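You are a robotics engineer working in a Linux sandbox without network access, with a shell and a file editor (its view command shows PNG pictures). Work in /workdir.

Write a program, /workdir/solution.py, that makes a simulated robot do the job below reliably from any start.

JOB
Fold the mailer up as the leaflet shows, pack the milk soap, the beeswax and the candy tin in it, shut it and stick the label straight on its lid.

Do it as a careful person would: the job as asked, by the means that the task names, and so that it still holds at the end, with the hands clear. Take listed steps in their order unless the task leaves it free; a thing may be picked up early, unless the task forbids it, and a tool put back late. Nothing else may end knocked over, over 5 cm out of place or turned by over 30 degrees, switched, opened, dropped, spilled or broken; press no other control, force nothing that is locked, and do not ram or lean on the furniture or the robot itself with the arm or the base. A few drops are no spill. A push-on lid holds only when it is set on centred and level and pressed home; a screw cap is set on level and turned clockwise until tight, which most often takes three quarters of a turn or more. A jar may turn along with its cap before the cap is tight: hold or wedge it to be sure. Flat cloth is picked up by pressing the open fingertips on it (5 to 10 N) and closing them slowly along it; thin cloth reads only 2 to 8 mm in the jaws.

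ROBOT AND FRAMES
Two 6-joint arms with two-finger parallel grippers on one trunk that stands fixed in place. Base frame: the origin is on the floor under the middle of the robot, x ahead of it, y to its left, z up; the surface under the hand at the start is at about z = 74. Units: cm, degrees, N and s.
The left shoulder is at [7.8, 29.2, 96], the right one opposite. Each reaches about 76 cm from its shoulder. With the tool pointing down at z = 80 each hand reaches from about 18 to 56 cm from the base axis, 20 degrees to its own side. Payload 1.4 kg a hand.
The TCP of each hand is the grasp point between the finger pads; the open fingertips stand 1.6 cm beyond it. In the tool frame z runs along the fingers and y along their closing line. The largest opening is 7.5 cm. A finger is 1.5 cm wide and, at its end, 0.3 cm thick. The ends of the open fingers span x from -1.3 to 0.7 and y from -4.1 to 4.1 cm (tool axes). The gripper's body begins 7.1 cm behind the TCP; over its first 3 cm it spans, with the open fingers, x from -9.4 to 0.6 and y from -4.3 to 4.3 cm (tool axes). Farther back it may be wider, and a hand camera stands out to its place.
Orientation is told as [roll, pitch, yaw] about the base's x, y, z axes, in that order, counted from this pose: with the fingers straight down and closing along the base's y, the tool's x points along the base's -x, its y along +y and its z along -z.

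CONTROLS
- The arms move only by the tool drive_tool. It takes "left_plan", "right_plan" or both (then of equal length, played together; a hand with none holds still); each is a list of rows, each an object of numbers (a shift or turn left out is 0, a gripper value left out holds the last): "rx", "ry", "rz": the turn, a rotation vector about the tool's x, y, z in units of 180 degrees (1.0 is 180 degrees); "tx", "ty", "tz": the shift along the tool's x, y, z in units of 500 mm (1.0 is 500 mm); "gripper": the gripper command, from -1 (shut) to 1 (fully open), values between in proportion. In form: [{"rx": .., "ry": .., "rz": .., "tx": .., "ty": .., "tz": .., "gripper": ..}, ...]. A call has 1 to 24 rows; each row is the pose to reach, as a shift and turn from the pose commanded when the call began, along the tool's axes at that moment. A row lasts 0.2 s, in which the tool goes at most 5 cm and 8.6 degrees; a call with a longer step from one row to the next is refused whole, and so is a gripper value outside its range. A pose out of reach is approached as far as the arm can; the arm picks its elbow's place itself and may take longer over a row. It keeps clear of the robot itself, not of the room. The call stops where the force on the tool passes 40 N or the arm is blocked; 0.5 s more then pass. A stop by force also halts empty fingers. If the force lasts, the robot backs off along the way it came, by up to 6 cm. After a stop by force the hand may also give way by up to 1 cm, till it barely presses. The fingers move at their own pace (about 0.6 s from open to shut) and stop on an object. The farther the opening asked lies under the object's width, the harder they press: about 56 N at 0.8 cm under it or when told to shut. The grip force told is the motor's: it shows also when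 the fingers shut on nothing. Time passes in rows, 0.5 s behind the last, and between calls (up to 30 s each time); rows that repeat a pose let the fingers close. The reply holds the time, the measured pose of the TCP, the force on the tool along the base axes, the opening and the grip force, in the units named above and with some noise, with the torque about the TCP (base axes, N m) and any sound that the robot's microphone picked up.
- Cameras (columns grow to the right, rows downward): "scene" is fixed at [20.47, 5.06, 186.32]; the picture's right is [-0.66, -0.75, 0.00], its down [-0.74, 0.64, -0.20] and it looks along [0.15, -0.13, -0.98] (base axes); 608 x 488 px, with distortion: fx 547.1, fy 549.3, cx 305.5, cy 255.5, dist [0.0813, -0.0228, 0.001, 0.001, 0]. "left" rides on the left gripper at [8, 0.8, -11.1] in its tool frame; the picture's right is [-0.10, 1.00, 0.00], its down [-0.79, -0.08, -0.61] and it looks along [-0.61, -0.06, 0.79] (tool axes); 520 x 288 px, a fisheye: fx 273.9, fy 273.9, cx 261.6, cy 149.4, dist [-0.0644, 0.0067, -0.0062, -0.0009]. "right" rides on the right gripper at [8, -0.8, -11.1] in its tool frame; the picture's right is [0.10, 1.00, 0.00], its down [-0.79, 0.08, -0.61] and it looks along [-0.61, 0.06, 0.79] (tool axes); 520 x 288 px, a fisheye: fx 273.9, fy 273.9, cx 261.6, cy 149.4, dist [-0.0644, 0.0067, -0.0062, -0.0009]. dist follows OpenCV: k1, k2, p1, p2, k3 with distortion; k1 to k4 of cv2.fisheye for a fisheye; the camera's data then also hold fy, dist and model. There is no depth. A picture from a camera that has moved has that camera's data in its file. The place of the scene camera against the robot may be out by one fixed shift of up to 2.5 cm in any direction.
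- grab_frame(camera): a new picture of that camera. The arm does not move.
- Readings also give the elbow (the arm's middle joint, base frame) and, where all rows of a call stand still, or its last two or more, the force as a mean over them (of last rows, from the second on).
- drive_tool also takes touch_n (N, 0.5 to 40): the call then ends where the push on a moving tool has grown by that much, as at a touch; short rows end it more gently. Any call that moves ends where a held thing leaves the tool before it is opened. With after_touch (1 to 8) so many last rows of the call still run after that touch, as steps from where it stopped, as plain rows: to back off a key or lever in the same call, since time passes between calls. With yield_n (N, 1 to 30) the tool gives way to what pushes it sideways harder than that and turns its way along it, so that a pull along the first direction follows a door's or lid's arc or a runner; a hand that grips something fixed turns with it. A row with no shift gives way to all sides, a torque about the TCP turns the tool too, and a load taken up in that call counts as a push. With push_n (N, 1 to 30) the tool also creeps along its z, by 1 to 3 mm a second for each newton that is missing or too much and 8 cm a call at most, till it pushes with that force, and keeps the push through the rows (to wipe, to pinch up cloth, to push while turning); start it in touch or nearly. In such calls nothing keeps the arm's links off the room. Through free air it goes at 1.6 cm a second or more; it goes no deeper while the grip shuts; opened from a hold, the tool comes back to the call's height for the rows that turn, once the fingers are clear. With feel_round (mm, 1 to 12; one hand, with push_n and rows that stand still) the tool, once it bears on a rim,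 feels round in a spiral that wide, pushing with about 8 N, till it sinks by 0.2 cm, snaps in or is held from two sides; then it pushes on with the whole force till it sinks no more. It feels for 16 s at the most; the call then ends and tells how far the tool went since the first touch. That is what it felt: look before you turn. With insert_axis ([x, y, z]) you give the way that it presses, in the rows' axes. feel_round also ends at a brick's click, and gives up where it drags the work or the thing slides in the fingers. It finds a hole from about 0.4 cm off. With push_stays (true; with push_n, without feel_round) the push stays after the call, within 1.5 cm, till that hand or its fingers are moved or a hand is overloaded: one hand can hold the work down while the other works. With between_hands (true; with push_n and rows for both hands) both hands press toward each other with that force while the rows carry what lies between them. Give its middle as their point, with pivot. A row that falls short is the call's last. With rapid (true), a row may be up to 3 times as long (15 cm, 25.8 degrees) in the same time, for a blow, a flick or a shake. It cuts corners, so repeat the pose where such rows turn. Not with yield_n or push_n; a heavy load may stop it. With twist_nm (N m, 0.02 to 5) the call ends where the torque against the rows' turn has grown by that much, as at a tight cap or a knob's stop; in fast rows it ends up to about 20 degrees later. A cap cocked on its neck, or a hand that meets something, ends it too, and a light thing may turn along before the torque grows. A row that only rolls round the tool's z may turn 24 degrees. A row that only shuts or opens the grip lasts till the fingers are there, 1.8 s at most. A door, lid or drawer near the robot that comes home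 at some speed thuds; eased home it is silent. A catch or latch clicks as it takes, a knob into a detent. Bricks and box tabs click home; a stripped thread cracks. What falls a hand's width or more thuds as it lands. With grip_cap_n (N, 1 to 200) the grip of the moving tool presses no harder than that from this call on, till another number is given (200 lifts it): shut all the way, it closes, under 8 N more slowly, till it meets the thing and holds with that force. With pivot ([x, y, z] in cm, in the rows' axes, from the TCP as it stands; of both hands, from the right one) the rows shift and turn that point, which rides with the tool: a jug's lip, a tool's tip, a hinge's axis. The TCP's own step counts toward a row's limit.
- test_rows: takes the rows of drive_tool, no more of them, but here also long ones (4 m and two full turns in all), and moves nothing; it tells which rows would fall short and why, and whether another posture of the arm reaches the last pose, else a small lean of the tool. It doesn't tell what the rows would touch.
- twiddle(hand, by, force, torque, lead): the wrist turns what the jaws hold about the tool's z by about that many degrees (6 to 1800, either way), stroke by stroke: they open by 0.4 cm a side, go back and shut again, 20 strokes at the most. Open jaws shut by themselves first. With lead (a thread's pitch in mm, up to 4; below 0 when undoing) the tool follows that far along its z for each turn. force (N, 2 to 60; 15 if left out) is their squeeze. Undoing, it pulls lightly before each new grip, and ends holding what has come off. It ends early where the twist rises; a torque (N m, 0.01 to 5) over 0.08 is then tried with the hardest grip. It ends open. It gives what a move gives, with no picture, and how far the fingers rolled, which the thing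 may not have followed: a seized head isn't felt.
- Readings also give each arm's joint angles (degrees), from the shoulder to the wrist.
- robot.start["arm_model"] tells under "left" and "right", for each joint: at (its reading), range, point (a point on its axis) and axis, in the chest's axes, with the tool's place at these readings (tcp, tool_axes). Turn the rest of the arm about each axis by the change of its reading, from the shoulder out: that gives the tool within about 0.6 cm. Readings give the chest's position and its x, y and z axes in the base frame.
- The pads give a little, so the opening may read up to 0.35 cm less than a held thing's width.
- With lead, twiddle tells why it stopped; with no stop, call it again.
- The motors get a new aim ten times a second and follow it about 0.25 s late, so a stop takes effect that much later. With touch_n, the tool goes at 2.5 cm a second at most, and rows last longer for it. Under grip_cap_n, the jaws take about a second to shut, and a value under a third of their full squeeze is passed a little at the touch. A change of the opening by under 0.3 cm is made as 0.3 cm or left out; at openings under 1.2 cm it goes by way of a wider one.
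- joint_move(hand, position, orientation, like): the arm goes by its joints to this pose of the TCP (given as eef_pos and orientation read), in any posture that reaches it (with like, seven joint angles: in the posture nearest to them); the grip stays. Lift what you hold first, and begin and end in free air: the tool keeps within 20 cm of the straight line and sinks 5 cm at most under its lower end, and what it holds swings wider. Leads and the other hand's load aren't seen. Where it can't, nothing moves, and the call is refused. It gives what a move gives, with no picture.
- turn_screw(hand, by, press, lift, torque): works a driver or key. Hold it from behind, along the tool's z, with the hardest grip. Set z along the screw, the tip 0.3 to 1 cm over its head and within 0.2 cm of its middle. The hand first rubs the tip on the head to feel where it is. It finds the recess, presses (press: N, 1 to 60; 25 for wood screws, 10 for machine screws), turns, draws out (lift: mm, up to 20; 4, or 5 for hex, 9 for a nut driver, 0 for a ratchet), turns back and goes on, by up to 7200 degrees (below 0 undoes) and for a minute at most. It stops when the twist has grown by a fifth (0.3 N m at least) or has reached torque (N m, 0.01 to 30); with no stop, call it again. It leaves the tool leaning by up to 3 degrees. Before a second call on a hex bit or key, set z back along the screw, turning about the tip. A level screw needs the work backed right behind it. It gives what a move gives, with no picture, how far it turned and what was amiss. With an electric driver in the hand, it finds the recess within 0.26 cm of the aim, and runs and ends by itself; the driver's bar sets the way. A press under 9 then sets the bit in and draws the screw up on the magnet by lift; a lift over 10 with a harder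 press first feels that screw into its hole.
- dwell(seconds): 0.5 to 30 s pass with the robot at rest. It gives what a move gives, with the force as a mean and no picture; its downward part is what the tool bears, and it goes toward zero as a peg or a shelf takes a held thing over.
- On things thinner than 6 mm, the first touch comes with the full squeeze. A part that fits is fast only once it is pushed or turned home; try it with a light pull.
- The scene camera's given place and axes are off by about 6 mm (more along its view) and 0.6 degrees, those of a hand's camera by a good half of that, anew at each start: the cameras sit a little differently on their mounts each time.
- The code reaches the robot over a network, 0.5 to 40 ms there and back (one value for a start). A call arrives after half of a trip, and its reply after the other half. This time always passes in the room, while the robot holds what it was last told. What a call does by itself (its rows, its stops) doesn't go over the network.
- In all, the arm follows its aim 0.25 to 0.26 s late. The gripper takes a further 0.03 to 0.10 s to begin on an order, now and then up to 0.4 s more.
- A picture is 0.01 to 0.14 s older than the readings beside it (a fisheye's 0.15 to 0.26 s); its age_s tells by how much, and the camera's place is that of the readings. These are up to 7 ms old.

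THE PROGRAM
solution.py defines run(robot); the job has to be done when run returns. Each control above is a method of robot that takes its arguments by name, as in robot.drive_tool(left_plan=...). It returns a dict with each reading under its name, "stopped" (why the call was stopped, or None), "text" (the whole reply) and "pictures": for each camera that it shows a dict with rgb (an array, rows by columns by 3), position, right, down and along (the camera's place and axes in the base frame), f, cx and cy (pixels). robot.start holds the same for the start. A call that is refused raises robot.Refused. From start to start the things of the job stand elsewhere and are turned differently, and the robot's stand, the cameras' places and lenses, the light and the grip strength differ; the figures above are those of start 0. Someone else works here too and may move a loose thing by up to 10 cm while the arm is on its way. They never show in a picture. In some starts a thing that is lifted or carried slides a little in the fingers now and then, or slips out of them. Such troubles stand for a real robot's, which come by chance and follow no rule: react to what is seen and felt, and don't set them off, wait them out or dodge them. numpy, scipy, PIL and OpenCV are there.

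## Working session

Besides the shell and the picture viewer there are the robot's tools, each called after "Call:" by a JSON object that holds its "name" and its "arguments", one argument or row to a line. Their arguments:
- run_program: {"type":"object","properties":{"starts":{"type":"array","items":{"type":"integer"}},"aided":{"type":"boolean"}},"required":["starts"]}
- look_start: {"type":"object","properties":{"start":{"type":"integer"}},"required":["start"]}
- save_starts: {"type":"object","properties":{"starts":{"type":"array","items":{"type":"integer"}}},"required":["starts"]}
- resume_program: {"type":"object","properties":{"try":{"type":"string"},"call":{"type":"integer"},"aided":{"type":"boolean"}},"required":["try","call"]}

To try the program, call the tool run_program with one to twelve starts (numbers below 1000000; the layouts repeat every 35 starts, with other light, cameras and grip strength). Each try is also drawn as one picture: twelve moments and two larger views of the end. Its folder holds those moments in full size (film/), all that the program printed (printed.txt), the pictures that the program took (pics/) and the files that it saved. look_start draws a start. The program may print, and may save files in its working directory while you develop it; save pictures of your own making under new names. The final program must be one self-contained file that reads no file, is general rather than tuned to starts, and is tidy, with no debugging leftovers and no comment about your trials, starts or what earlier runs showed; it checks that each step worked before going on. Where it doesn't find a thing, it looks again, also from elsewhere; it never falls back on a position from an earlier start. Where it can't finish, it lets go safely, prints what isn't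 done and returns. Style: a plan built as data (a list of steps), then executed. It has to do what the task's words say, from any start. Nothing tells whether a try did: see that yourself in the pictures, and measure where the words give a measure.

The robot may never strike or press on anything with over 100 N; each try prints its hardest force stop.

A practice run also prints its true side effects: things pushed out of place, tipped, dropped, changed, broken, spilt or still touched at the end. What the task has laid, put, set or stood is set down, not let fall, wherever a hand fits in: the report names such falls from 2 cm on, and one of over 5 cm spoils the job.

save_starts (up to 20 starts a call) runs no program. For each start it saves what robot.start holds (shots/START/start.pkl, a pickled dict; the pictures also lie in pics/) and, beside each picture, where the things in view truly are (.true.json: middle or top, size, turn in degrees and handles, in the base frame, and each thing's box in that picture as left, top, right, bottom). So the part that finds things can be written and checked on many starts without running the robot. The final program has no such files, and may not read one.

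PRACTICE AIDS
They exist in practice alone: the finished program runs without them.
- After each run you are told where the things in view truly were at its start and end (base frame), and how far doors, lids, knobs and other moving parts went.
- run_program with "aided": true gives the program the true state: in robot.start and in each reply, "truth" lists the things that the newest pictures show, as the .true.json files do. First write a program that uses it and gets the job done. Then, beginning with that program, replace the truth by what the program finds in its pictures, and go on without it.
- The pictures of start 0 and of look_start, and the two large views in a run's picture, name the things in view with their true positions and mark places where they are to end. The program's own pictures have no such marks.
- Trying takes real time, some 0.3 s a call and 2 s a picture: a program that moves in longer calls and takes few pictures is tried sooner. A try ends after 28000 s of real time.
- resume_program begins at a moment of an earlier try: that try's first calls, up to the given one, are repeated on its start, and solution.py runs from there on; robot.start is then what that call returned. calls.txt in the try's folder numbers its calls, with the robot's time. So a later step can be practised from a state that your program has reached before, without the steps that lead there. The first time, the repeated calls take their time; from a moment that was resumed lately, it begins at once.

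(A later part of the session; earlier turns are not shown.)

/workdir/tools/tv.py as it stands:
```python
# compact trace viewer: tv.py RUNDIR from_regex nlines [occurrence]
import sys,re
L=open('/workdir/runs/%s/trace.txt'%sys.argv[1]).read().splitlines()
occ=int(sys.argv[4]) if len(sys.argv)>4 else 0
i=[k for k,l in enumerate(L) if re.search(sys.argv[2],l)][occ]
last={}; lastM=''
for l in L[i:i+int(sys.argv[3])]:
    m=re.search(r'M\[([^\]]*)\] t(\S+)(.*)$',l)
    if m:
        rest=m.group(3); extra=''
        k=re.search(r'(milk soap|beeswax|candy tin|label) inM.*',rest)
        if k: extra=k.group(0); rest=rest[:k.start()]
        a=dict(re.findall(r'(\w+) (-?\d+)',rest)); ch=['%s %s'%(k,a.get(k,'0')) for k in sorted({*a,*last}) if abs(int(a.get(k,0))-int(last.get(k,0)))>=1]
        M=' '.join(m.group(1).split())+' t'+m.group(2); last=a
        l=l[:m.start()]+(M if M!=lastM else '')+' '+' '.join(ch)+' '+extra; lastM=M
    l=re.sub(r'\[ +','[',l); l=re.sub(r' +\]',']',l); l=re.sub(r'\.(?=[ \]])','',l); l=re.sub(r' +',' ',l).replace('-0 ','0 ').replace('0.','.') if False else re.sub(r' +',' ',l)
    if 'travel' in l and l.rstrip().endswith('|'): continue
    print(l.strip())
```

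```bash
cd /workdir && python3 tools/tv.py runs/053_start0 "STEP 25" 22; echo; python3 tools/tv.py runs/052_start18 "STEP 24" 20; diff <(sed -n '/^WING_SLANT/,/^def across_lid/p' dev/src_052/40_scripts.py) <(sed -n '/^WING_SLANT/,/^def across_lid/p' src/40_scripts.py)
```

```text
12c12
< def fold_wings():
---
> def fold_wings(angles):
14,15c14,15
<     def wings(*poses, **how):
<         return both({hand: [wing_grip(hand, *pose) for pose in poses] for hand in HANDS}, **how)
---
>     start = angles.get('lid', -4)
>     twisted = {hand: min(angles.get(hand + ' wing', 0), 92) for hand in HANDS}
17,19c17,27
<     return [*[Travel(hand, wing_grip(hand, 0, -4, 3.5, reach=9.5)) for hand in HANDS], Glance(),
<             wings((0, -4, 3.5), step=1.2), wings((0, -4), hold=3, grip_cap_n=200),
<             *[Holding(hand, 0.08, 0.8) for hand in HANDS],
---
>     def approach(hand):
>         share = np.clip(twisted[hand] / 40, 0, 1)
>         return Travel(hand, wing_grip(hand, twisted[hand], start, 3.5, 4.5 * share, 9.5 - 5.6 * share))
> 
>     def wings(*poses, width=0.0, out=0.0, **how):
>         return both({hand: [wing_grip(hand, max(wing, twisted[hand]), max(lid, min(start, 8)), width, out)
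>                             for wing, lid in poses] for hand in HANDS}, **how)
> 
>     pinched = [Holding(hand, 0.08, 0.8) for hand in HANDS]
>     return [*map(approach, HANDS), Glance(), wings((0, start), width=3.5, step=1.2),
>             wings((0, start), hold=3, grip_cap_n=200), *pinched,
21a30
>             Folded({'lid': 5, 'left wing': 50, 'right wing': 50}), *pinched,
23,142c32,34
<             Folded({'lid': 39, 'left wing': 90, 'right wing': 90})]
< 
< 
< def leave_wing(hand):
<     return [move(hand, wing_grip(hand, 92, 42, 1.4), hold=2),
<             move(hand, wing_grip(hand, 92, 42, 1.4, 4.5), step=1.5)]
< 
< 
< def straddle(lid, tuck, radius, push=0.0, lean=10, tilt=25, above=0.0, y=0.0, width=None):
<     """The right hand astride the lid's front crease, its nearer pad on the tuck flap."""
<     angles = {'back': 90, 'lid': lid, 'tuck': tuck}
<     point = on_panel('tuck', angles, TUCK_HINGE + radius, y, -CARD / 2 - above)
<     if width is None and tuck <= 52:
<         width = 6.0
<     elif width is None:
<         normal = np.array([np.cos(np.radians(lid)), 0, np.sin(np.radians(lid))])
<         depth = normal @ (on_panel('lid', angles, 20, 0, -CARD / 2) - point)
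<         width = float(np.clip(depth / np.cos(np.radians(lid - lean)), 0, 7.5))
<     c, s = cos_sin(lid + tuck)
<     axes = rot(-lean * Y) @ rot(tilt * X) @ np.array([[0, -1, 0], [-1, 0, 0], [0, 0, -1.0]])
<     return Goal(point, axes, width, -push * np.array([c, 0, s]), Y * width / 2)
< 
< 
< def lid_stop(x, y, z, push=0.0, toward=35, pitch=27):
<     """The left fingertip on the left wall, where it bars the wing and holds the box down."""
<     c, s = cos_sin(pitch)
<     return pointing([x, y, z], c * heading(-toward) - s * UP, heading(-90 - toward), 0.0,
<                     -push * UP)
< 
< 
< def fold_tuck():
<     """The right hand keeps the lid down while the left one becomes its stop, then folds the flap."""
<     def hover(above, y):
<         return straddle(42, 0, 5, tilt=45, above=above, y=y, width=2)
< 
<     def folding(lid, tuck, radius, push):
<         return straddle(lid, tuck, radius, push, np.interp(tuck, [80, 124], [10, 20]),
<                         np.interp(tuck, [0, 60], [40, 25]))
< 
<     script = [*leave_wing('right'),
<               move('right', shifted(wing_grip('right', 92, 42, 1.4, 4.5), -8 * Y),
<                    hover(2, -12), hover(2, -2)), move('right', hover(0.5, -2), step=1),
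<               *leave_wing('left'), move('left', lid_stop(-6, 12.5, 9.5, toward=40)),
<               move('left', lid_stop(-5.6, 9, 8.2), lid_stop(-4.3, 7.2, 7.5),
<                    lid_stop(-3.5, 6.9, 6.4), lid_stop(-3.5, 6.9, 6.4, 12), step=0.6),
<               move('right', folding(42, 0, 5.1, 1), folding(46, 8, 5.1, 3.5), step=0.7, hold=1)]
<     return script + [move('right', folding(46, *stage), step=0.7, hold=1) for stage in (
<         (22, 5.1, 5.5), (36, 5.1, 6), (50, 5, 6.5), (65, 4.9, 6.5), (80, 4.7, 6), (95, 4.5, 5),
<         (112, 4.2, 4))]
< 
< 
< def shut_lid():
<     """With flap and lid between the fingers, lower the flap into the box and press the lid home."""
<     def lowering(lid, tuck, push):
<         goal = straddle(lid, tuck, 4, lean=max(20, lid + tuck / 2 - 92))
<         return pushing(goal, -push * UP)
< 
<     def on_lid(lid, width, lean, push):
<         point = on_panel('lid', {'back': 90, 'lid': lid}, LID_HINGE + 8.2, 0, -CARD / 2)
<         return Goal(point, straddle(lid, 0, 0, lean=lean).axes, width, -push * UP, -Y * width / 2)
< 
<     lowered = [(50, 122), (55, 122), (60, 120), (64, 118)]
<     pressed = [(65, 5.1, 18, 3), (68, 6, 8, 3.5), (74, 7.4, 0, 4), (82, 7.4, 0, 5), (90, 7.4, 0, 6),
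<                (90, 7.4, 0, 14)]
<     return [move('right', lowering(46, 122, 2), hold=1),
<             move('left', lid_stop(-3.6, 6.9, 6.4), lid_stop(-4.6, 7.6, 7.3),
<                  lid_stop(-5.4, 9.8, 8.2), lid_stop(-4, 16, 10, 0, 30, 35), step=1),
<             *[move('right', lowering(*stage, 3.5), step=0.6, hold=1) for stage in lowered],
<             *[move('right', on_lid(*stage), step=0.6, hold=2) for stage in pressed],
<             move('right', on_lid(90, 7.4, 0, 0), shifted(on_lid(90, 7.4, 0, 0), 4 * UP)),
<             Folded(SHUT_BOX)]
< 
< 
< def label_grip(x, z, pitch, camera_side, width=0.0, back=0.0):
<     """Fingers above and below the near end of a label that lies along x."""
<     c, s = cos_sin(pitch)
<     along = c * X - s * UP
<     return pointing(np.array([x, 0, z]) - back * along, along, camera_side * Y, width)
< 
< 
< def peel_label(pitch, camera_side, pull):
<     """In the frame of the label on its feeder."""
<     def grip(x=0.0, z=0.0, width=0.0, back=0.0):
<         return label_grip(x - 3, FEEDER_SIZE[2] + z, pitch, camera_side, width, back)
< 
<     return [Travel('right', grip(0, 2, 3, 6)),
<             move('right', grip(0, 0, 3, 3), grip(width=3), step=1, hold=1),
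<             move('right', grip(), hold=4, grip_cap_n=200),
<             move('right', grip(-0.5, 0.5), grip(-1.5, 1), grip(-1.5 - 0.3 * pull, 2.5),
<                  grip(-1.5 - pull, 5), grip(-1.5 - pull, 9), step=1)]
< 
< 
< def dab(x, y, z=0.0, width=0.0):
<     return leaning([x, y, LID_TOP + z], -90, 36, width)
< 
< 
< def lay_label(pitch, camera_side):
<     """Set the label's far end on the lid, lay it down, hold it there and slide the fingers off."""
<     def grip(x, z, width=0.0):
<         return label_grip(x, LID_TOP + z, pitch, camera_side, width)
< 
<     c, s = cos_sin(pitch + 7)
<     x, z = 4.3 - 7.7 * c, 7.7 * s
<     upward = np.array([np.sin(np.radians(pitch)), 0, np.cos(np.radians(pitch))])
<     opened = shifted(grip(-2.9, 1, 1.3), 0.6 * upward)
<     return [Travel('right', grip(x, z + 3)), Glance(),
<             move('right', grip(x, z), grip(x, z - 1.2), grip(-2.4, 2.2), grip(-2.9, 1),
<                  step=0.7, hold=1),
<             Travel('left', dab(3, 0, 3)), *press('left', dab(3, 0), -6 * UP, 3),
<             move('right', opened, hold=3), move('right', shifted(opened, -4.5 * X), step=0.6),
<             move('right', shifted(opened, 4 * UP - 6 * X)), Travel('right', None),
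<             move('left', dab(3, 0), dab(3, 0, 2))]
< 
< 
< def press_label():
<     script = [Travel('left', dab(2, 0, 2.5, 3.4))]
<     for x, y in product((2, -2), (-2.2, 0, 2.2)):
<         on, over = dab(x, y, 0, 3.4), dab(x, y, 1.3, 3.4)
<         script.append(move('left', over, on, pushing(on, -10 * UP), on, over, step=0.8))
<     return script + [move('left', dab(-2, 2.2, 4, 3.4))]
---
>             Folded({'lid': 38, 'left wing': 89, 'right wing': 89}),
>             wings((92, 42), width=1.4, hold=2), wings((92, 42), width=1.4, out=4.5, step=1.5),
>             both({hand: [wing_grip(hand, 62, 40, 1.4, 5.5)] for hand in HANDS})]
144a37
> def across_lid(lean, tilt=25):Traceback (most recent call last):
  File "/workdir/tools/tv.py", line 3, in <module>
    L=open('/workdir/runs/%s/trace.txt'%sys.argv[1]).read().splitlines()
      ~~~~^^^^^^^^^^^^^^^^^^^^^^^^^^^^^^^^^^^^^^^^^^
FileNotFoundError: [Errno 2] No such file or directory: '/workdir/runs/runs/053_start0/trace.txt'
Traceback (most recent call last):
  File "/workdir/tools/tv.py", line 3, in <module>
    L=open('/workdir/runs/%s/trace.txt'%sys.argv[1]).read().splitlines()
      ~~~~^^^^^^^^^^^^^^^^^^^^^^^^^^^^^^^^^^^^^^^^^^
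FileNotFoundError: [Errno 2] No such file or directory: '/workdir/runs/runs/052_start18/trace.txt'
```

```bash
cd /workdir && python3 tools/tv.py 053_start0 "STEP 25" 22 | cut -c1-330; echo; python3 tools/tv.py 052_start18 "STEP 24" 26 | cut -c1-330; cat tools/tv.py
```

```text
869 #404 STEP 25 fold the wings in
878 #406 travel l [50.3 13.9 86.9] | 43.4 -3.9 0 t0 Lbe 90 Lfe 90 Li 91 Lo 90 Lt 89 Rbe 90 Rfe 90 Ri 90 Ro 90 Rt 89 Rw 3 back 89 front 90
886 #410 l [6.2 12.1 12.9] err[0 -0.1 -0] F[0 0 1] w3.46 g0 r [6.2 -12.1 12.9] err[-0.1 -0.1 0] F[-2 -1 0] w3.34 g0 |
888 #411 l [6.2 12.1 12.9] err[0.1 -0.1 -0] F[-4 1 0] w0.22 g56 r [6.2 -12.1 12.9] err[-0 -0 0] F[-1 -2 0] w0.22 g56 | 43.4 -3.8 0 t0 Rw 0
890 #412 l [3.2 11 13] err[0.1 -0 -0] F[2 -1 0] w0.22 g56 r [3.2 -11 13] err[0.1 0 0.1] F[2 1 0] w0.22 g56 | 43.5 -3.9 0 t0 Lw 44 Rw 45
894 #413 l [0.3 7.9 11.6] err[-0 -0.2 0] F[0 0 3] w0.22 g56 r [0.3 -7.9 11.6] err[-0.2 -0.1 -0] F[3 0 1] w0.22 g56 | Lw 94 Rw 95 lid 14
895 #414 l [-0.8 7.9 10.1] err[-0 -0.2 0.1] F[1 0 3] w0.22 g56 r [-0.8 -7.9 10.1] err[-0.2 -0.2 0] F[0 0 2] w0.22 g56 | 43.6 -3.9 0 t0 Rw 94
897 #415 l [-1.3 8.1 8.7] err[0.1 -0.2 0] F[1 1 1] w0.22 g56 r [-1.3 -8.1 8.7] err[-0.1 -0.3 -0] F[1 0 2] w0.22 g55 | 43.7 -3.9 -1 t0 Lw 92 Rw 92
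898 #416 l [-1.3 8.1 8.7] err[0 0.2 -0.2] F[0 0 1] w1.42 g0 r [-1.3 -8.1 8.7] err[-0.2 -0.3 -0] F[1 0 1] w1.42 g0 | Lw 52 Rw 52
900 #417 l [-5.8 8 9.6] err[0.1 -0.2 -0.1] F[2 -1 -1] w1.42 g0 r [-5.7 -8 9.9] err[-0.1 -0 0.1] F[1 0 -2] w1.42 g0 |
901 #418 l [-6 11.6 10.7] err[0.1 -0.1 0.1] F[0 -2 -2] w1.42 g0 r [-5.9 -11.4 11.1] err[-0.1 -0 0] F[1 1 -2] w1.42 g0 |
908 #420 travel l [21.6 45.6 99] | back 91 lid 17
926 #427 LOOK [44 -3.8 -1.1] Lw 56 lid 16 Rw 55 | d [0.3 0.1 -0.1]
926 #427 TROUBLE the wings are not inside the walls |

806 #377 STEP 24 shut the lid with its wings and flap inside
814 #379 travel l [50.1 15.7 86.9] | 44.6 -1 0 t0 Lbe 90 Lfe 90 Li 95 Lo 90 Lt 84 Rbe 90 Rfe 90 Ri 91 Ro 90 Rt 88 back 89 front 90
822 #383 l [6.2 12.1 12.9] err[-0.2 0.1 -0.2] F[-2 0 0] w3.52 g0 r [6.2 -12.1 12.9] err[-0 0.2 -0.1] F[-4 -1 0] w3.32 g0 |
824 #384 l [6.2 12.1 12.9] err[0 -0 -0.2] F[-2 1 0] w0.22 g56 r [6.2 -12.1 12.9] err[-0 0.3 -0.1] F[-3 -1 0] w0.22 g56 |
826 #385 l [3.2 11 13] err[0 0 -0.2] F[2 0 1] w0.22 g56 r [3.2 -11 13] err[0.2 0.2 -0.1] F[3 1 -1] w0.22 g56 | Lw 44 Rw 44
830 #386 l [0.3 7.9 11.6] err[-0.2 0 -0.1] F[1 1 2] w0.22 g57 r [0.3 -7.9 11.6] err[0.1 0.1 0] F[2 1 0] w0.2 g56 | 44.7 -0.9 0 t1 Lw 94 Rw 95 lid 14
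831 #387 l [-0.8 7.9 10.1] err[-0.1 -0 -0.2] F[1 1 2] w0.22 g57 r [-0.8 -7.9 10.1] err[0.1 0.1 0] F[-1 -1 2] w0.22 g56 | 44.7 -0.9 0 t0
833 #388 l [-1.3 8.1 8.7] err[-0.1 0 -0.1] F[1 1 1] w0.22 g56 r [-1.3 -8.1 8.7] err[0.1 0.1 0.1] F[1 0 4] w0.22 g55 | 44.7 -0.9 0 t1 Lw 91 Rw 92
834 #389 r [-1.3 -8.1 8.7] err[-0 -0 -0.1] F[0 1 1] w1.41 g0 | 44.7 -0.8 1 t1 Rw 88
836 #390 r [-5.7 -8 9.9] err[-0.1 0.1 -0.1] F[2 0 -2] w1.41 g0 | lid 40
842 #392 r [-3.5 -2 19.9] err[-0.1 0.1 -0.3] F[-4 -2 -1] w2.0 g0 | Lw 90 back 91
843 #393 r [-4.6 -2 18.9] err[0.2 0.2 -0.1] F[3 1 0] w2.0 g0 |
844 #394 l [-1.3 8.1 8.7] err[-0.1 0.1 -0.3] F[0 -1 2] w1.41 g0 | 44.7 -0.8 1 t0 Lw 88
845 #395 l [-5.8 8 9.6] err[-0.1 0.1 -0.2] F[0 -1 0] w1.41 g0 |
848 #396 l [-6 12.5 9.5] err[0 0.1 -0] F[-2 -1 2] w0.0 g43 |
852 #397 l [-3.5 6.9 6.4] err[-0.3 -0 -0.3] F[-2 2 13] w0.0 g43 | 44.7 -0.9 0 t0 Li 90 Lt 91 Lw 89 lid 39
854 #398 r [-6.3 -0 17.4] err[-0.3 -0.2 -0.3] F[2 0 3] w5.94 g0 | Li 86 Lt 94 lid 47 tuck 11
855 #399 r [-6.9 0 16.3] err[-0.3 -0.2 -0.6] F[2 0 4] w5.94 g0 | tuck 27
856 #400 r [-7.3 -0 15.1] err[-0.1 -0.2 -0.7] F[1 -1 4] w5.94 g0 | tuck 43
858 #401 r [-7.2 -0 13.9] err[0.1 -0.3 -0.8] F[-2 -1 4] w5.96 g0 | tuck 57
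859 #402 r [-6.9 -0 12.6] err[0.3 -0.4 -0.5] F[-4 -2 3] w5.59 g1 | tuck 69
860 #403 r [-6.1 0 11.6] err[0.5 -0.4 -0.4] F[-2 1 4] w5.92 g2 | lid 48 tuck 83
861 #404 r [-5.2 0 10.8] err[0.7 -0.3 -0.3] F[-1 1 2] w5.54 g1 | tuck 101
863 #405 r [-4 0 10.4] err[0.7 -0.3 0.2] F[-1 0 3] w4.73 g0 | lid 47 tuck 116
864 #406 r [-3.2 -0 10.4] err[-0.1 -0.1 0.1] F[1 0 3] w3.85 g4 | 44.8 -0.9 0 t0 lid 46 tuck 123
# compact trace viewer: tv.py RUNDIR from_regex nlines [occurrence]
import sys,re
L=open('/workdir/runs/%s/trace.txt'%sys.argv[1]).read().splitlines()
occ=int(sys.argv[4]) if len(sys.argv)>4 else 0
i=[k for k,l in enumerate(L) if re.search(sys.argv[2],l)][occ]
last={}; lastM=''
for l in L[i:i+int(sys.argv[3])]:
    m=re.search(r'M\[([^\]]*)\] t(\S+)(.*)$',l)
    if m:
        rest=m.group(3); extra=''
        k=re.search(r'(milk soap|beeswax|candy tin|label) inM.*',rest)
        if k: extra=k.group(0); rest=rest[:k.start()]
        a=dict(re.findall(r'(\w+) (-?\d+)',rest)); ch=['%s %s'%(k,a.get(k,'0')) for k in sorted({*a,*last}) if abs(int(a.get(k,0))-int(last.get(k,0)))>=1]
        M=' '.join(m.group(1).split())+' t'+m.group(2); last=a
        l=l[:m.start()]+(M if M!=lastM else '')+' '+' '.join(ch)+' '+extra; lastM=M
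    l=re.sub(r'\[ +','[',l); l=re.sub(r' +\]',']',l); l=re.sub(r'\.(?=[ \]])','',l); l=re.sub(r' +',' ',l).replace('-0 ','0 ').replace('0.','.') if False else re.sub(r' +',' ',l)
    if 'travel' in l and l.rstrip().endswith('|'): continue
    print(l.strip())
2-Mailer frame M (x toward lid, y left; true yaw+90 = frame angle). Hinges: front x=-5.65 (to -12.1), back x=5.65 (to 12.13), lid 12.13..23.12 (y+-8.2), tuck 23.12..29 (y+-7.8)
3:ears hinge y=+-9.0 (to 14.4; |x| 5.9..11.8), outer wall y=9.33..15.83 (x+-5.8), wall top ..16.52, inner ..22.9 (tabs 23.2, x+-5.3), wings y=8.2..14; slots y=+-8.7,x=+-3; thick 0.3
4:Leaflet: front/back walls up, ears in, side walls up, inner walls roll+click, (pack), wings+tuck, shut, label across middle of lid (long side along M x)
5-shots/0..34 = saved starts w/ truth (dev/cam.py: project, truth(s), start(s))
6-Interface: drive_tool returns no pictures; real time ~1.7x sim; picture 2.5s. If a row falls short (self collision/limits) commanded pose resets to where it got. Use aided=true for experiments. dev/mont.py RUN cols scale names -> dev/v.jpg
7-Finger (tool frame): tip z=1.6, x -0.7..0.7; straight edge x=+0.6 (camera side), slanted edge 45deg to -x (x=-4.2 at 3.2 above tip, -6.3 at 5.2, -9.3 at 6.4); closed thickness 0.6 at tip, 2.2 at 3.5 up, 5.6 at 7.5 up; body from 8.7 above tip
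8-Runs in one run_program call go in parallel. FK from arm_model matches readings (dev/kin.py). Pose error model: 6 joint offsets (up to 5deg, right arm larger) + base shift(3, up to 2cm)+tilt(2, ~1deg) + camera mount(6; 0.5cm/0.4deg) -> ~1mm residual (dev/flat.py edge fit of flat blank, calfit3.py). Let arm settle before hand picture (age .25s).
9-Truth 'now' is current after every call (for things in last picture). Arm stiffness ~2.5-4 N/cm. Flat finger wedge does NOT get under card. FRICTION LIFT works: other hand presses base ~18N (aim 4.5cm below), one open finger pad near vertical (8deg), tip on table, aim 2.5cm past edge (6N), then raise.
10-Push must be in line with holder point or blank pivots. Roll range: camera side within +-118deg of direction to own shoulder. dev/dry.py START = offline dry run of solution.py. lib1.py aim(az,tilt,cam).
--
15-CORNER WALK WORKS (e14.py, side panel): stick-lift 1.6cm C=5N tilt5 -> yaw 10 (corner A fwd) -> roll 35 (B low) -> tilt 30 -> yaw 0: edge then slides up pad. Crease: 52deg -> rests 22 (springback ~30).
16:Table always parallel to robot: edge x=12..35, leaflet foot = edge+49. PLAN S3: clear items; drag blank to frame angle ~90 (front wall then back wall, in-line pushes along world y, overfold 120), drag to 0 (ears, side walls, roll w/ leading finger + pinch), pack, wings/tuck (overfold), shut, label. lib3.py = Side frames + Goal(contact point).
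17-PRESS-DRAG FAILS (finger slides on card; table friction >= finger). Use two closed tips in diagonal concave corners M(+-6.3,+-14.8) to move the blank (e16).
18-TURN by two corner tips WORKS (ops.turn; ends ~6deg short, 1cm).
19-SCOOP: press -4N first, slide in, C=5, (tilt7,lean0,yaw8) lift 1.3 -> single move to (38,23,-2): 16/18 ok; failure = finger jumps >1.8cm fwd (success <=1.0). resume 025 call 7 = blank at (37.9,-1.2,85); MD=x,y,a sh dev/mk.sh for dry
20-SPRINGBACK proportional: 52->22, 75->35, 132->65 (front wall, ~5.5N at r=5)
21-Creep: 129->69, hold 15s ->76, 160+10s->96; >133deg flat ears get levered backward (avoid). ORDER: A1 front prelift 60, A2 back (tuck push to 100, re-approach r=10, 132 hold), A3 front 132 hold (holder inside). Lid crease must not be prefolded.
22-PHASE A works (ops2.A1-A3; run 030). Creases have hysteresis: a wall nudged outward stays there.
--
```

```bash
cd /workdir
grep -n "def wings" -A22 dev/ops4.py | head -60; for n in 15 17 21 22; do echo == $n; python3 tools/tv.py 052_start$n "STEP 24" 60 | grep -A7 "TROUBLE" | head -9| cut -c1-200; done
```

```text
37:def wings(b,lam=42,psi=35,back=85):
38-    W=lambda *a,**k:{h:wingpose(b.M,h,*a,psi=psi,back=back,**k) for h in HANDS}
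39-    def both(*P,**k): b.go(**{h:[p[h] for p in P] for h in HANDS},**k)
40-    b.exp(); both(W(0,-2,3.5,d=14),W(0,-5,3.5,d=9)); b.exp('wingL','wingR','lid','tuck'); both(W(0,-5,3.5),step=1.2); both(W(0,-5),hold=3,opts=dict(grip_cap_n=200)); b.show('left','wing'); b.show('right')
41-    for P in ([(15,-5),(30,-4),(45,-2)],[(60,1),(75,5),(88,10),(97,16)],[(97,24),(96,30)],[(94,36),(92,lam)]):
42-        both(*[W(*p) for p in P],turn=5,hold=1); b.show('left','%d %d'%P[-1]); b.show('right')
43-    b.exp('wingL','wingR',wingL=90,wingR=90,lid=lam+90-back); return W
44-def tuckpose(b,lam,tau,r,f=0,off=0,w=None,lean=10,back=85,v=0,tilt=28,gap=0):
45-    A=dict(back=back,lid=lam+90-back,tuck=tau); p=on(A,'tuck',23.12+r,0,-.14-off); R,t=placed(A)['lid']; n=-R[:,2]; c,s=cs(lean)
46-    if w is None: w=float(np.clip((n@(R@[20,0,-.14]+t-p)+gap)/max(n@[c,0,s],1e-3),0,7.5)) if tau>52 else 6
47-    S=b.side(0,0,0,1); c,s=cs(lam+tau); R=rv([0,-lean,0])@rv([tilt,0,0])@np.array([[0,-1,0],[-1,0,0],[0,0,-1.]]); Q=b.M[1]
48-    return Goal(b.M[0]+Q@(p+[0,v,0]),Q@R,w,Q@[-f*c,0,-f*s],np.array([0,w/2,0]))
49-def stoppose(M,p,f=0,az=35,el=27):
50-    c,s=cs(az); ce,se=cs(el); return along((M[1],M[0]),np.array(p,float),[c*ce,-s*ce,-se],[-s,-c,0],F=[0,0,-f])
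51-def shut(b,lam=42):
52-    W=wings(b,lam,back=89); T=lambda *a,**k:tuckpose(b,*a,back=90,**k); both=lambda P,**k:b.go(**P,**k)
53-    b.do('right',W(92,lam,1.4)['right'],hold=2); b.do('right',W(92,lam,1.4,4.5)['right'],step=1.5); g=b.aimed['right']; b.show('right','out'); b.sync(); P=lambda *a,**k:stoppose(b.M,*a,**k)
54-    b.do('right',g._replace(p=g.p+b.M[1]@[0,-8,0]),T(lam,0,5,off=2,v=-12,w=2,tilt=45),T(lam,0,5,off=2,v=-2,w=2,tilt=45)); b.exp('wingL','tuck'); b.do('right',T(lam,0,5,off=.5,v=-2,w=2,tilt=45),step=1); b.show('right','over')
55-    b.do('left',W(92,lam,1.4)['left'],hold=2); b.do('left',W(92,lam,1.4,4.5)['left'],step=1.5); b.show('left','out')
56-    b.exp('tuck'); b.do('left',P([-6,12.5,9.5],az=40)); b.exp('tuck','wingL','front','topL','inL','outL','feL')
57-    b.do('left',P([-5.6,9,8.2]),P([-4.3,7.2,7.5]),P([-3.5,6.9,6.4]),P([-3.5,6.9,6.4],12),step=.6); b.show('left','stop'); b.look('left','scene')
58-    if b.ang['wingL']<80 and not DRY: raise SystemExit
59-    for Q in ([(42,0,5.1,1),(46,8,5.1,3.5)],[(46,22,5.1,5.5)],[(46,36,5.1,6)],[(46,50,5,6.5)],[(46,65,4.9,6.5)],[(46,80,4.7,6)],[(46,95,4.5,5)],[(46,112,4.2,4)]):
== 15
1069 #478 TROUBLE stopped in row 2 (right hand): the held thing left the tool; the commanded pose is now the measured one |
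1071 #480 l [-3.5 6.7 7] err[0.1 -0.2 0.3] F[-2 1 3] w1.15 g0 | Lt 94 Lw 90 lid 42 tuck 112
1072 #481 l [-7.9 9.8 10.6] err[-0.3 0.2 -0.8] F[0 -1 -3] w1.22 g0 | 45 -0.5 -2 t0 Lt 93 Lw 88 lid 43
1079 #483 travel l [21.6 45.6 99] | back 90
1081 #485 r [-1.3 -0.1 11.9] err[0.2 0.1 0.1] F[-1 -1 2] w5.22 g0 | 45.3 -0.5 -2 t0 lid 41 tuck 103
1083 #486 r [-3.2 -2.6 18] err[-0.4 -0.2 -0.7] F[0 1 -1] w5.22 g0 | 45.3 -0.6 -2 t0 Lw 87 Rw 87 lid 36 tuck 66
1094 #491 LOOK [45 -0.4 -1.4] back 89 | d [-0.3 0.2 0.6]
1094 #491 STEP 24 shut the lid with its wings and flap inside
--
== 17
1096 #478 TROUBLE stopped in row 2 (right hand): the held thing left the tool; the commanded pose is now the measured one |
1097 #480 l [-3.5 6.6 6.9] err[0.2 -0.2 0.5] F[-2 1 1] w1.15 g0 | Lt 94 Lw 90 lid 42 tuck 118
1099 #481 l [-7.9 9.8 10.5] err[-0 0.1 -0.4] F[1 -1 -2] w1.2 g0 | Lt 93 Lw 88
1106 #483 travel l [21.6 45.6 99] | back 90
1108 #485 r [-1.3 -0.1 11.7] err[0.2 0.1 0.2] F[1 0 2] w5.24 g2 | 44.8 1.2 -1 t0 lid 40 tuck 109
1110 #486 r [-3.2 -2.6 17.8] err[-0.3 -0.1 -0.6] F[1 1 -1] w5.21 g0 | 44.6 0.8 -1 t0 Lw 87 Rw 87 lid 34 tuck 70
1120 #491 LOOK [45.5 -0.6 -1] back 90 | d [0.9 -1.4 0]
1120 #491 STEP 24 shut the lid with its wings and flap inside
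--
== 21
902 #434 TROUBLE stopped in row 2 (right hand): the held thing left the tool; the commanded pose is now the measured one |
903 #436 l [-3.3 6.8 7.1] err[0.1 -0.1 0.3] F[-2 2 2] w1.13 g0 | 44 -1 -1 t0 Lw 89 lid 41
905 #437 l [-7.8 10 10.6] err[-0.2 0.3 -0.7] F[1 0 -4] w1.2 g0 | 44 -0.9 -1 t0 Lw 88
912 #439 travel l [21.6 45.6 99] | back 90
914 #441 r [-0.9 -0.1 11.8] err[0 0.1 0] F[0 0 0] w5.12 g1 | 44.3 -0.9 -1 t0 lid 40 tuck 109
916 #442 r [-2.9 -2.6 17.9] err[-0.3 0 -0.7] F[0 0 -1] w5.1 g0 | 44.3 -1 -1 t0 Lw 86 Rw 86 lid 32 tuck 71
926 #447 LOOK [44.6 -0.6 -0.6] back 89 | d [0.3 0.4 0.4]
926 #447 STEP 24 shut the lid with its wings and flap inside
--
== 22
910 #415 TROUBLE stopped in row 2 (right hand): the held thing left the tool; the commanded pose is now the measured one |
911 #417 l [-3.5 6.7 6.7] err[0.2 -0.1 0.4] F[-3 2 3] w1.15 g0 | Lw 89 lid 41 tuck 128
913 #418 l [-7.9 9.8 10.3] err[-0.1 0.1 -0.4] F[1 -1 -2] w1.19 g0 | Lw 88
922 #422 r [-0.9 -0.2 11.6] err[-0.1 0.2 0] F[0 -1 1] w5.08 g0 | 44.3 -0.4 -1 t0 lid 40 tuck 116
923 #423 r [-2.9 -2.7 17.6] err[-0.5 -0.1 -0.6] F[-1 1 -1] w5.08 g0 | 44.1 -0.7 -1 t0 Lw 87 Rw 87 lid 34 tuck 76
934 #428 LOOK [44.3 -0.3 -360.4] back 89 | d [0.2 0.4 0.6]
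934 #428 STEP 24 shut the lid with its wings and flap inside
943 #430 travel l [50.6 17.3 86.9] | back 91
--
```

```bash
cd /workdir && python3 tools/tv.py 053_start7 "STEP 2 " 130 | cut -c1-230 | grep -v "^[0-9]* #[0-9]* travel" | head -110
```

```text
56 #34 STEP 2 turn the blank across the table
56 #34 SITE [40 -6 78] 0.99
79 #37 SEEN beeswax left [44.4 17.5 -6] d [-0.2 -0.4 4]
80 #38 l [20.1 30.4 3] err[0.1 0.2 -0.1] F[-1 0 1] w5.31 g0 | beeswax inM [21 29.7 0.8] yaw -26 tilt 0
81 #39 l [21.3 30 0.8] err[-0 0.2 -0.1] F[-2 0 1] w5.31 g0 | beeswax inM [21 29.7 0.8] yaw -26 tilt 0
85 #40 l [21.3 30 0.8] err[0.2 0 -0.1] F[-1 1 1] w2.94 g15 | beeswax inM [21.1 30.1 0.9] yaw -24 tilt 0
86 #41 l [21.3 30 3.8] err[-0.2 0.2 -0.3] F[1 0 -2] w2.94 g15 | beeswax inM [20.8 30.4 3.6] yaw -24 tilt 1
90 #43 l [30.9 67.3 0.8] err[-0.2 0.2 0.3] F[-1 -1 3] w2.94 g14 | beeswax inM [30.6 67.2 0.9] yaw 18 tilt 0
93 #44 l [30.9 67.3 0.8] err[-0.3 0.2 0.1] F[-1 0 1] w5.34 g0 | beeswax inM [30.6 67.2 0.8] yaw 18 tilt 0
94 #45 l [28 66.3 6] err[-0.1 0.2 0] F[2 2 0] w5.34 g0 | beeswax inM [30.6 67.2 0.8] yaw 18 tilt 0
97 #47 LOOK [32.1 -17.1 15.8] | d [-0.5 -0.7 -0.2]
97 #47 SEEN milk soap scene [27 37.9 62] d [-0.4 -0.9 -3]
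97 #47 SEEN beeswax scene [43 55.5 32] d [-0.5 -1.1 -2]
97 #47 SEEN candy tin scene [48.5 35.5 -9.5] d [-0.4 -0.9 -24.5]
107 #53 l [13 12.7 1.1] err[-0.3 -0.1 0.1] F[1 1 1] w0.0 g37 r [-7.7 -16.2 1.1] err[-0.2 0 -0.3] F[0 0 2] w0.0 g44 |
109 #54 l [12.5 10.8 -0.1] err[-0.4 0.7 0.1] F[4 3 5] w0.0 g37 r [-6.3 -14.8 -0.1] err[-0.1 0 0.1] F[-4 -3 5] w0.0 g44 |
112 #55 l [10.1 16.7 -0.1] err[-0.3 0 0.1] F[2 -2 3] w0.0 g36 r [3.4 -14.4 -0.1] err[1.8 0.5 0.2] F[-1 -2 4] w0.0 g44 | 35.7 -13.4 44 t0
113 #56 l [9.9 17.8 1.9] err[-0.1 0.1 -0.2] F[1 -4 -1] w0.0 g37 r [3 -15.4 1.9] err[0 0.3 -0.1] F[1 0 -1] w0.0 g44 | 35.4 -13.3 43 t0
114 #57 l [9.9 17.8 5.9] err[0.1 0.1 -0] F[-1 1 -1] w0.0 g37 r [3 -15.4 5.9] err[0.2 0.2 0.1] F[-1 1 -1] w0.0 g45 |
120 #60 LOOK [34.8 -14.1 42.5] | d [-0.6 -0.8 -0.5]
120 #60 SITE [40 -6 78] 0.99
150 #64 l [24.7 9.8 1.1] err[-0.3 -0.1 0.2] F[-1 1 0] w0.0 g37 r [-13.7 0 1.1] err[-0.1 0.2 -0.1] F[0 0 2] w0.0 g45 |
152 #65 l [23.4 8.3 -0.1] err[-0.5 0.6 0.1] F[4 0 4] w0.0 g37 r [-11.7 -0 -0.1] err[-1.3 0.4 0.1] F[-5 -1 6] w0.0 g44 |
156 #66 l [23.5 22.8 -0.1] err[-0.3 -0.8 0.1] F[1 -2 3] w0.0 g36 r [-0.3 -4.3 -0.1] err[0.3 -0.4 0.2] F[-5 0 4] w0.0 g44 | 42.4 -6 71 t0
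158 #67 l [23.6 23.9 1.9] err[-0.3 -0 -0.1] F[1 -2 -1] w0.0 g37 r [-1.2 -5 1.9] err[-0.5 -0.2 -0.1] F[0 -1 -1] w0.0 g45 |
158 #68 l [23.6 23.9 5.9] err[-0.2 -0.1 -0.1] F[0 0 -1] w0.0 g37 r [-1.2 -5 5.9] err[-0.1 -0.4 0.3] F[0 1 0] w0.0 g44 |
168 #71 LOOK [41.9 -6.8 70.6] | d [-0.5 -0.8 -0.4]
168 #71 SITE [40 -6 78] 0.99
192 #75 l [24.7 9.8 1.1] err[-0.4 0 -0.1] F[0 2 0] w0.0 g38 r [-13.7 -0 1.1] err[0.2 0.1 0] F[0 0 1] w0.0 g45 |
194 #76 l [23.4 8.3 -0.1] err[-0.7 0.5 0.1] F[3 3 4] w0.0 g37 r [-11.7 0 -0.1] err[-0.2 0.3 0.3] F[-4 -2 4] w0.0 g44 |
195 #77 l [22.3 13.3 -0.1] err[-0.4 -1.1 0.1] F[2 -3 4] w0.0 g37 r [-11.5 0.5 -0.1] err[0.6 1 0.3] F[-1 -3 3] w0.0 g45 | 41.2 -5.2 72 t0
197 #78 l [22.9 14.2 1.9] err[-0.1 0.4 -0.2] F[0 0 -1] w0.0 g37 r [-12.6 0.4 1.9] err[0.2 0.3 -0.1] F[1 0 -1] w0.0 g44 |
198 #79 l [22.9 14.2 5.9] err[-0 0.1 -0] F[0 0 -1] w0.0 g37 r [-12.6 0.4 5.9] err[0 0 0] F[-1 0 -1] w0.0 g44 |
203 #82 LOOK [40.7 -6 71.6] | d [-0.5 -0.8 -0.4]
203 #82 SITE [40 -6 78] 0.99
203 #82 STEP 3 calibrate the arms again
253 #101 LOOK [40.7 -6 71.6] | d [-0.5 -0.8 -0.4]
253 #101 CAL 9 9 [-0.4 0.3 0.7 0.6 -1.4 0.3 -0 -0.7 -0 0.5 -0.8 -0.1 -0.5 0.3 0.1 0 0.1]
283 #120 LOOK [40.7 -6 71.6] | d [-0.5 -0.8 -0.4]
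283 #120 CAL 9 9 [-0.7 0.7 -0.1 -0.4 -2.2 -3.2 -0.8 -0.7 -0.2 -0.4 -1 0.5 0.1 -0.4 -0.6 0.2 -0.1]
283 #120 STEP 4 lift the front wall
289 #123 l [10 3 1.3] err[-0.1 0.1 -0.1] F[-1 0 2] w7.49 g0 |
291 #124 l [10 3 0.3] err[-0.2 0.2 0.1] F[1 1 18] w7.49 g0 |
295 #126 r [-13.3 2.3 1.2] err[-0.1 0 -0] F[0 0 0] w3.81 g0 |
299 #127 r [-11.9 2.3 1.3] err[0.2 0.1 -0.1] F[-4 1 -2] w3.84 g2 | 41.2 -5.2 72 t4 back 4
301 #128 r [-11.9 2.3 1.3] err[0.8 0 0.6] F[-2 0 1] w3.81 g1 | 41.2 -5.2 72 t8 back 8 front 3
302 #129 r [-10.6 3 1.2] err[-0.3 0.2 -0.2] F[1 1 -1] w3.81 g1 | 41.2 -5.2 72 t6 back 6
304 #130 l [10 3 2.3] err[-0.1 0.2 -0.2] F[0 -1 -1] w7.49 g0 | 41.2 -5.2 72 t5 back 3
306 #131 l [1 3 1.3] err[-0.1 0.4 -0.1] F[0 2 2] w7.49 g0 | back 4
308 #132 l [1 3 0.3] err[-0.1 0.7 -0.2] F[3 -1 24] w7.49 g0 | 41.4 -5.3 71 t0 back 0 front 14
312 #133 r [-8.6 3 4.1] err[0.1 0.4 0.2] F[-4 1 -3] w3.84 g2 | front 54
314 #134 r [-10.4 3 1.4] err[-0.2 0 -0.1] F[0 1 2] w3.81 g0 | front 24
315 #135 r [-15.6 3 6] err[-0.2 -0 -0.1] F[1 1 -1] w3.81 g0 |
317 #136 l [1 3 5.3] err[-0.2 0.2 0] F[1 0 -1] w7.49 g0 | 41.4 -5.4 71 t0
327 #140 LOOK [40.8 -6.1 70.7] front 23 | d [-0.6 -0.7 -0.3]
327 #140 STEP 5 lift the back wall
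332 #143 r [-2.5 0 1.3] err[0.2 0.1 -0.1] F[-1 1 2] w0.0 g44 |
334 #144 r [-2.5 0 0.3] err[-0.1 0.3 -0.6] F[-3 0 24] w0.0 g44 | front 19
338 #146 l [30.2 -0.7 1.2] err[-0.1 0.2 0.1] F[0 0 1] w3.9 g0 |
342 #147 l [28.8 -0.7 1.3] err[-0.3 0 -0.2] F[5 0 0] w3.94 g2 |
345 #148 l [28.8 -0.7 1.3] err[-1.4 0.3 0.4] F[1 0 0] w3.9 g0 | back 4 lid 4
347 #149 l [27.5 -0 1.2] err[-0.1 0 -0.1] F[-3 5 1] w3.9 g1 | back 3 lid 3
354 #151 l [-4.4 -0 18.1] err[-0.1 0.2 -0.1] F[2 3 0] w4.51 g0 | back 113 lid 9 tuck 3
358 #152 l [27.6 0 12] err[0.2 -0.3 -0.1] F[-1 0 0] w1.79 g0 | 41.4 -5.3 71 t0 back 50 lid 0 tuck 0
361 #154 LOOK [40.8 -6.1 70.7] back 51 | d [-0.6 -0.8 -0.3]
361 #154 STEP 6 fold the back wall up
366 #156 l [17.6 -0 6] err[-0 -0 0.1] F[-2 3 1] w0.0 g0 |
368 #157 l [9.8 0 3.4] err[-0.1 0.2 -0.2] F[1 -3 -1] w0.0 g0 |
371 #158 l [2.5 0 4.4] err[-0.7 0.9 -0.1] F[3 2 2] w0.0 g0 | back 134
372 #159 l [1.4 -0 3.3] err[-0.5 1 0.1] F[8 3 11] w0.0 g0 | Lbe -20 Rbe -20 back 144
382 #161 l [7.5 -0 5.1] err[0.2 -0.2 0.2] F[0 1 1] w0.0 g0 | Lbe -12 Rbe -12 back 85
384 #162 l [21.7 -0 12] err[-0 0 -0] F[0 2 -1] w0.0 g0 |
387 #164 LOOK [40.8 -6.1 70.7] back 84 | d [-0.6 -0.8 -0.3]
387 #164 STEP 7 fold the front wall up
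390 #165 r [-14 -0 7] err[0 0.1 -0.1] F[1 0 -1] w0.0 g45 |
401 #169 l [-3 0 3] err[-0.1 0.2 -0.1] F[2 4 0] w0.0 g0 |
402 #170 l [2 0 1.3] err[0.1 0.1 -0.3] F[-1 -2 1] w0.0 g0 | back 81
404 #171 l [2 0 0.3] err[-0.2 0.4 -0.2] F[2 -1 21] w0.03 g0 |
408 #173 r [-13.6 -0 1] err[0.2 0.1 0] F[0 2 1] w0.0 g44 |
410 #174 r [-10.8 0 1.1] err[0 0.1 -0.1] F[-1 -1 -1] w0.0 g44 | front 20
415 #175 r [-2.6 -0 4.4] err[0.1 0.2 -0.7] F[-1 0 1] w0.0 g44 | front 29
416 #176 r [-1.5 -0 3.3] err[-0.9 0.7 -3] F[-2 0 1] w0.0 g45 | front 26
425 #178 r [-7.4 0 5] err[-0.1 -0.1 -0.2] F[1 -1 -1] w0.0 g45 |
427 #179 r [-15.6 -0 9] err[-0.2 -0.1 0.1] F[0 0 0] w0.0 g44 |
429 #180 l [-1 1 10] err[-0.1 0.1 -0] F[-1 -1 -2] w0.0 g0 |
438 #183 LOOK [40.8 -6.1 70.5] back 81 front 26 | d [-0.6 -0.8 -0.5]
438 #183 TROUBLE the front stands at only 26 degrees |
```

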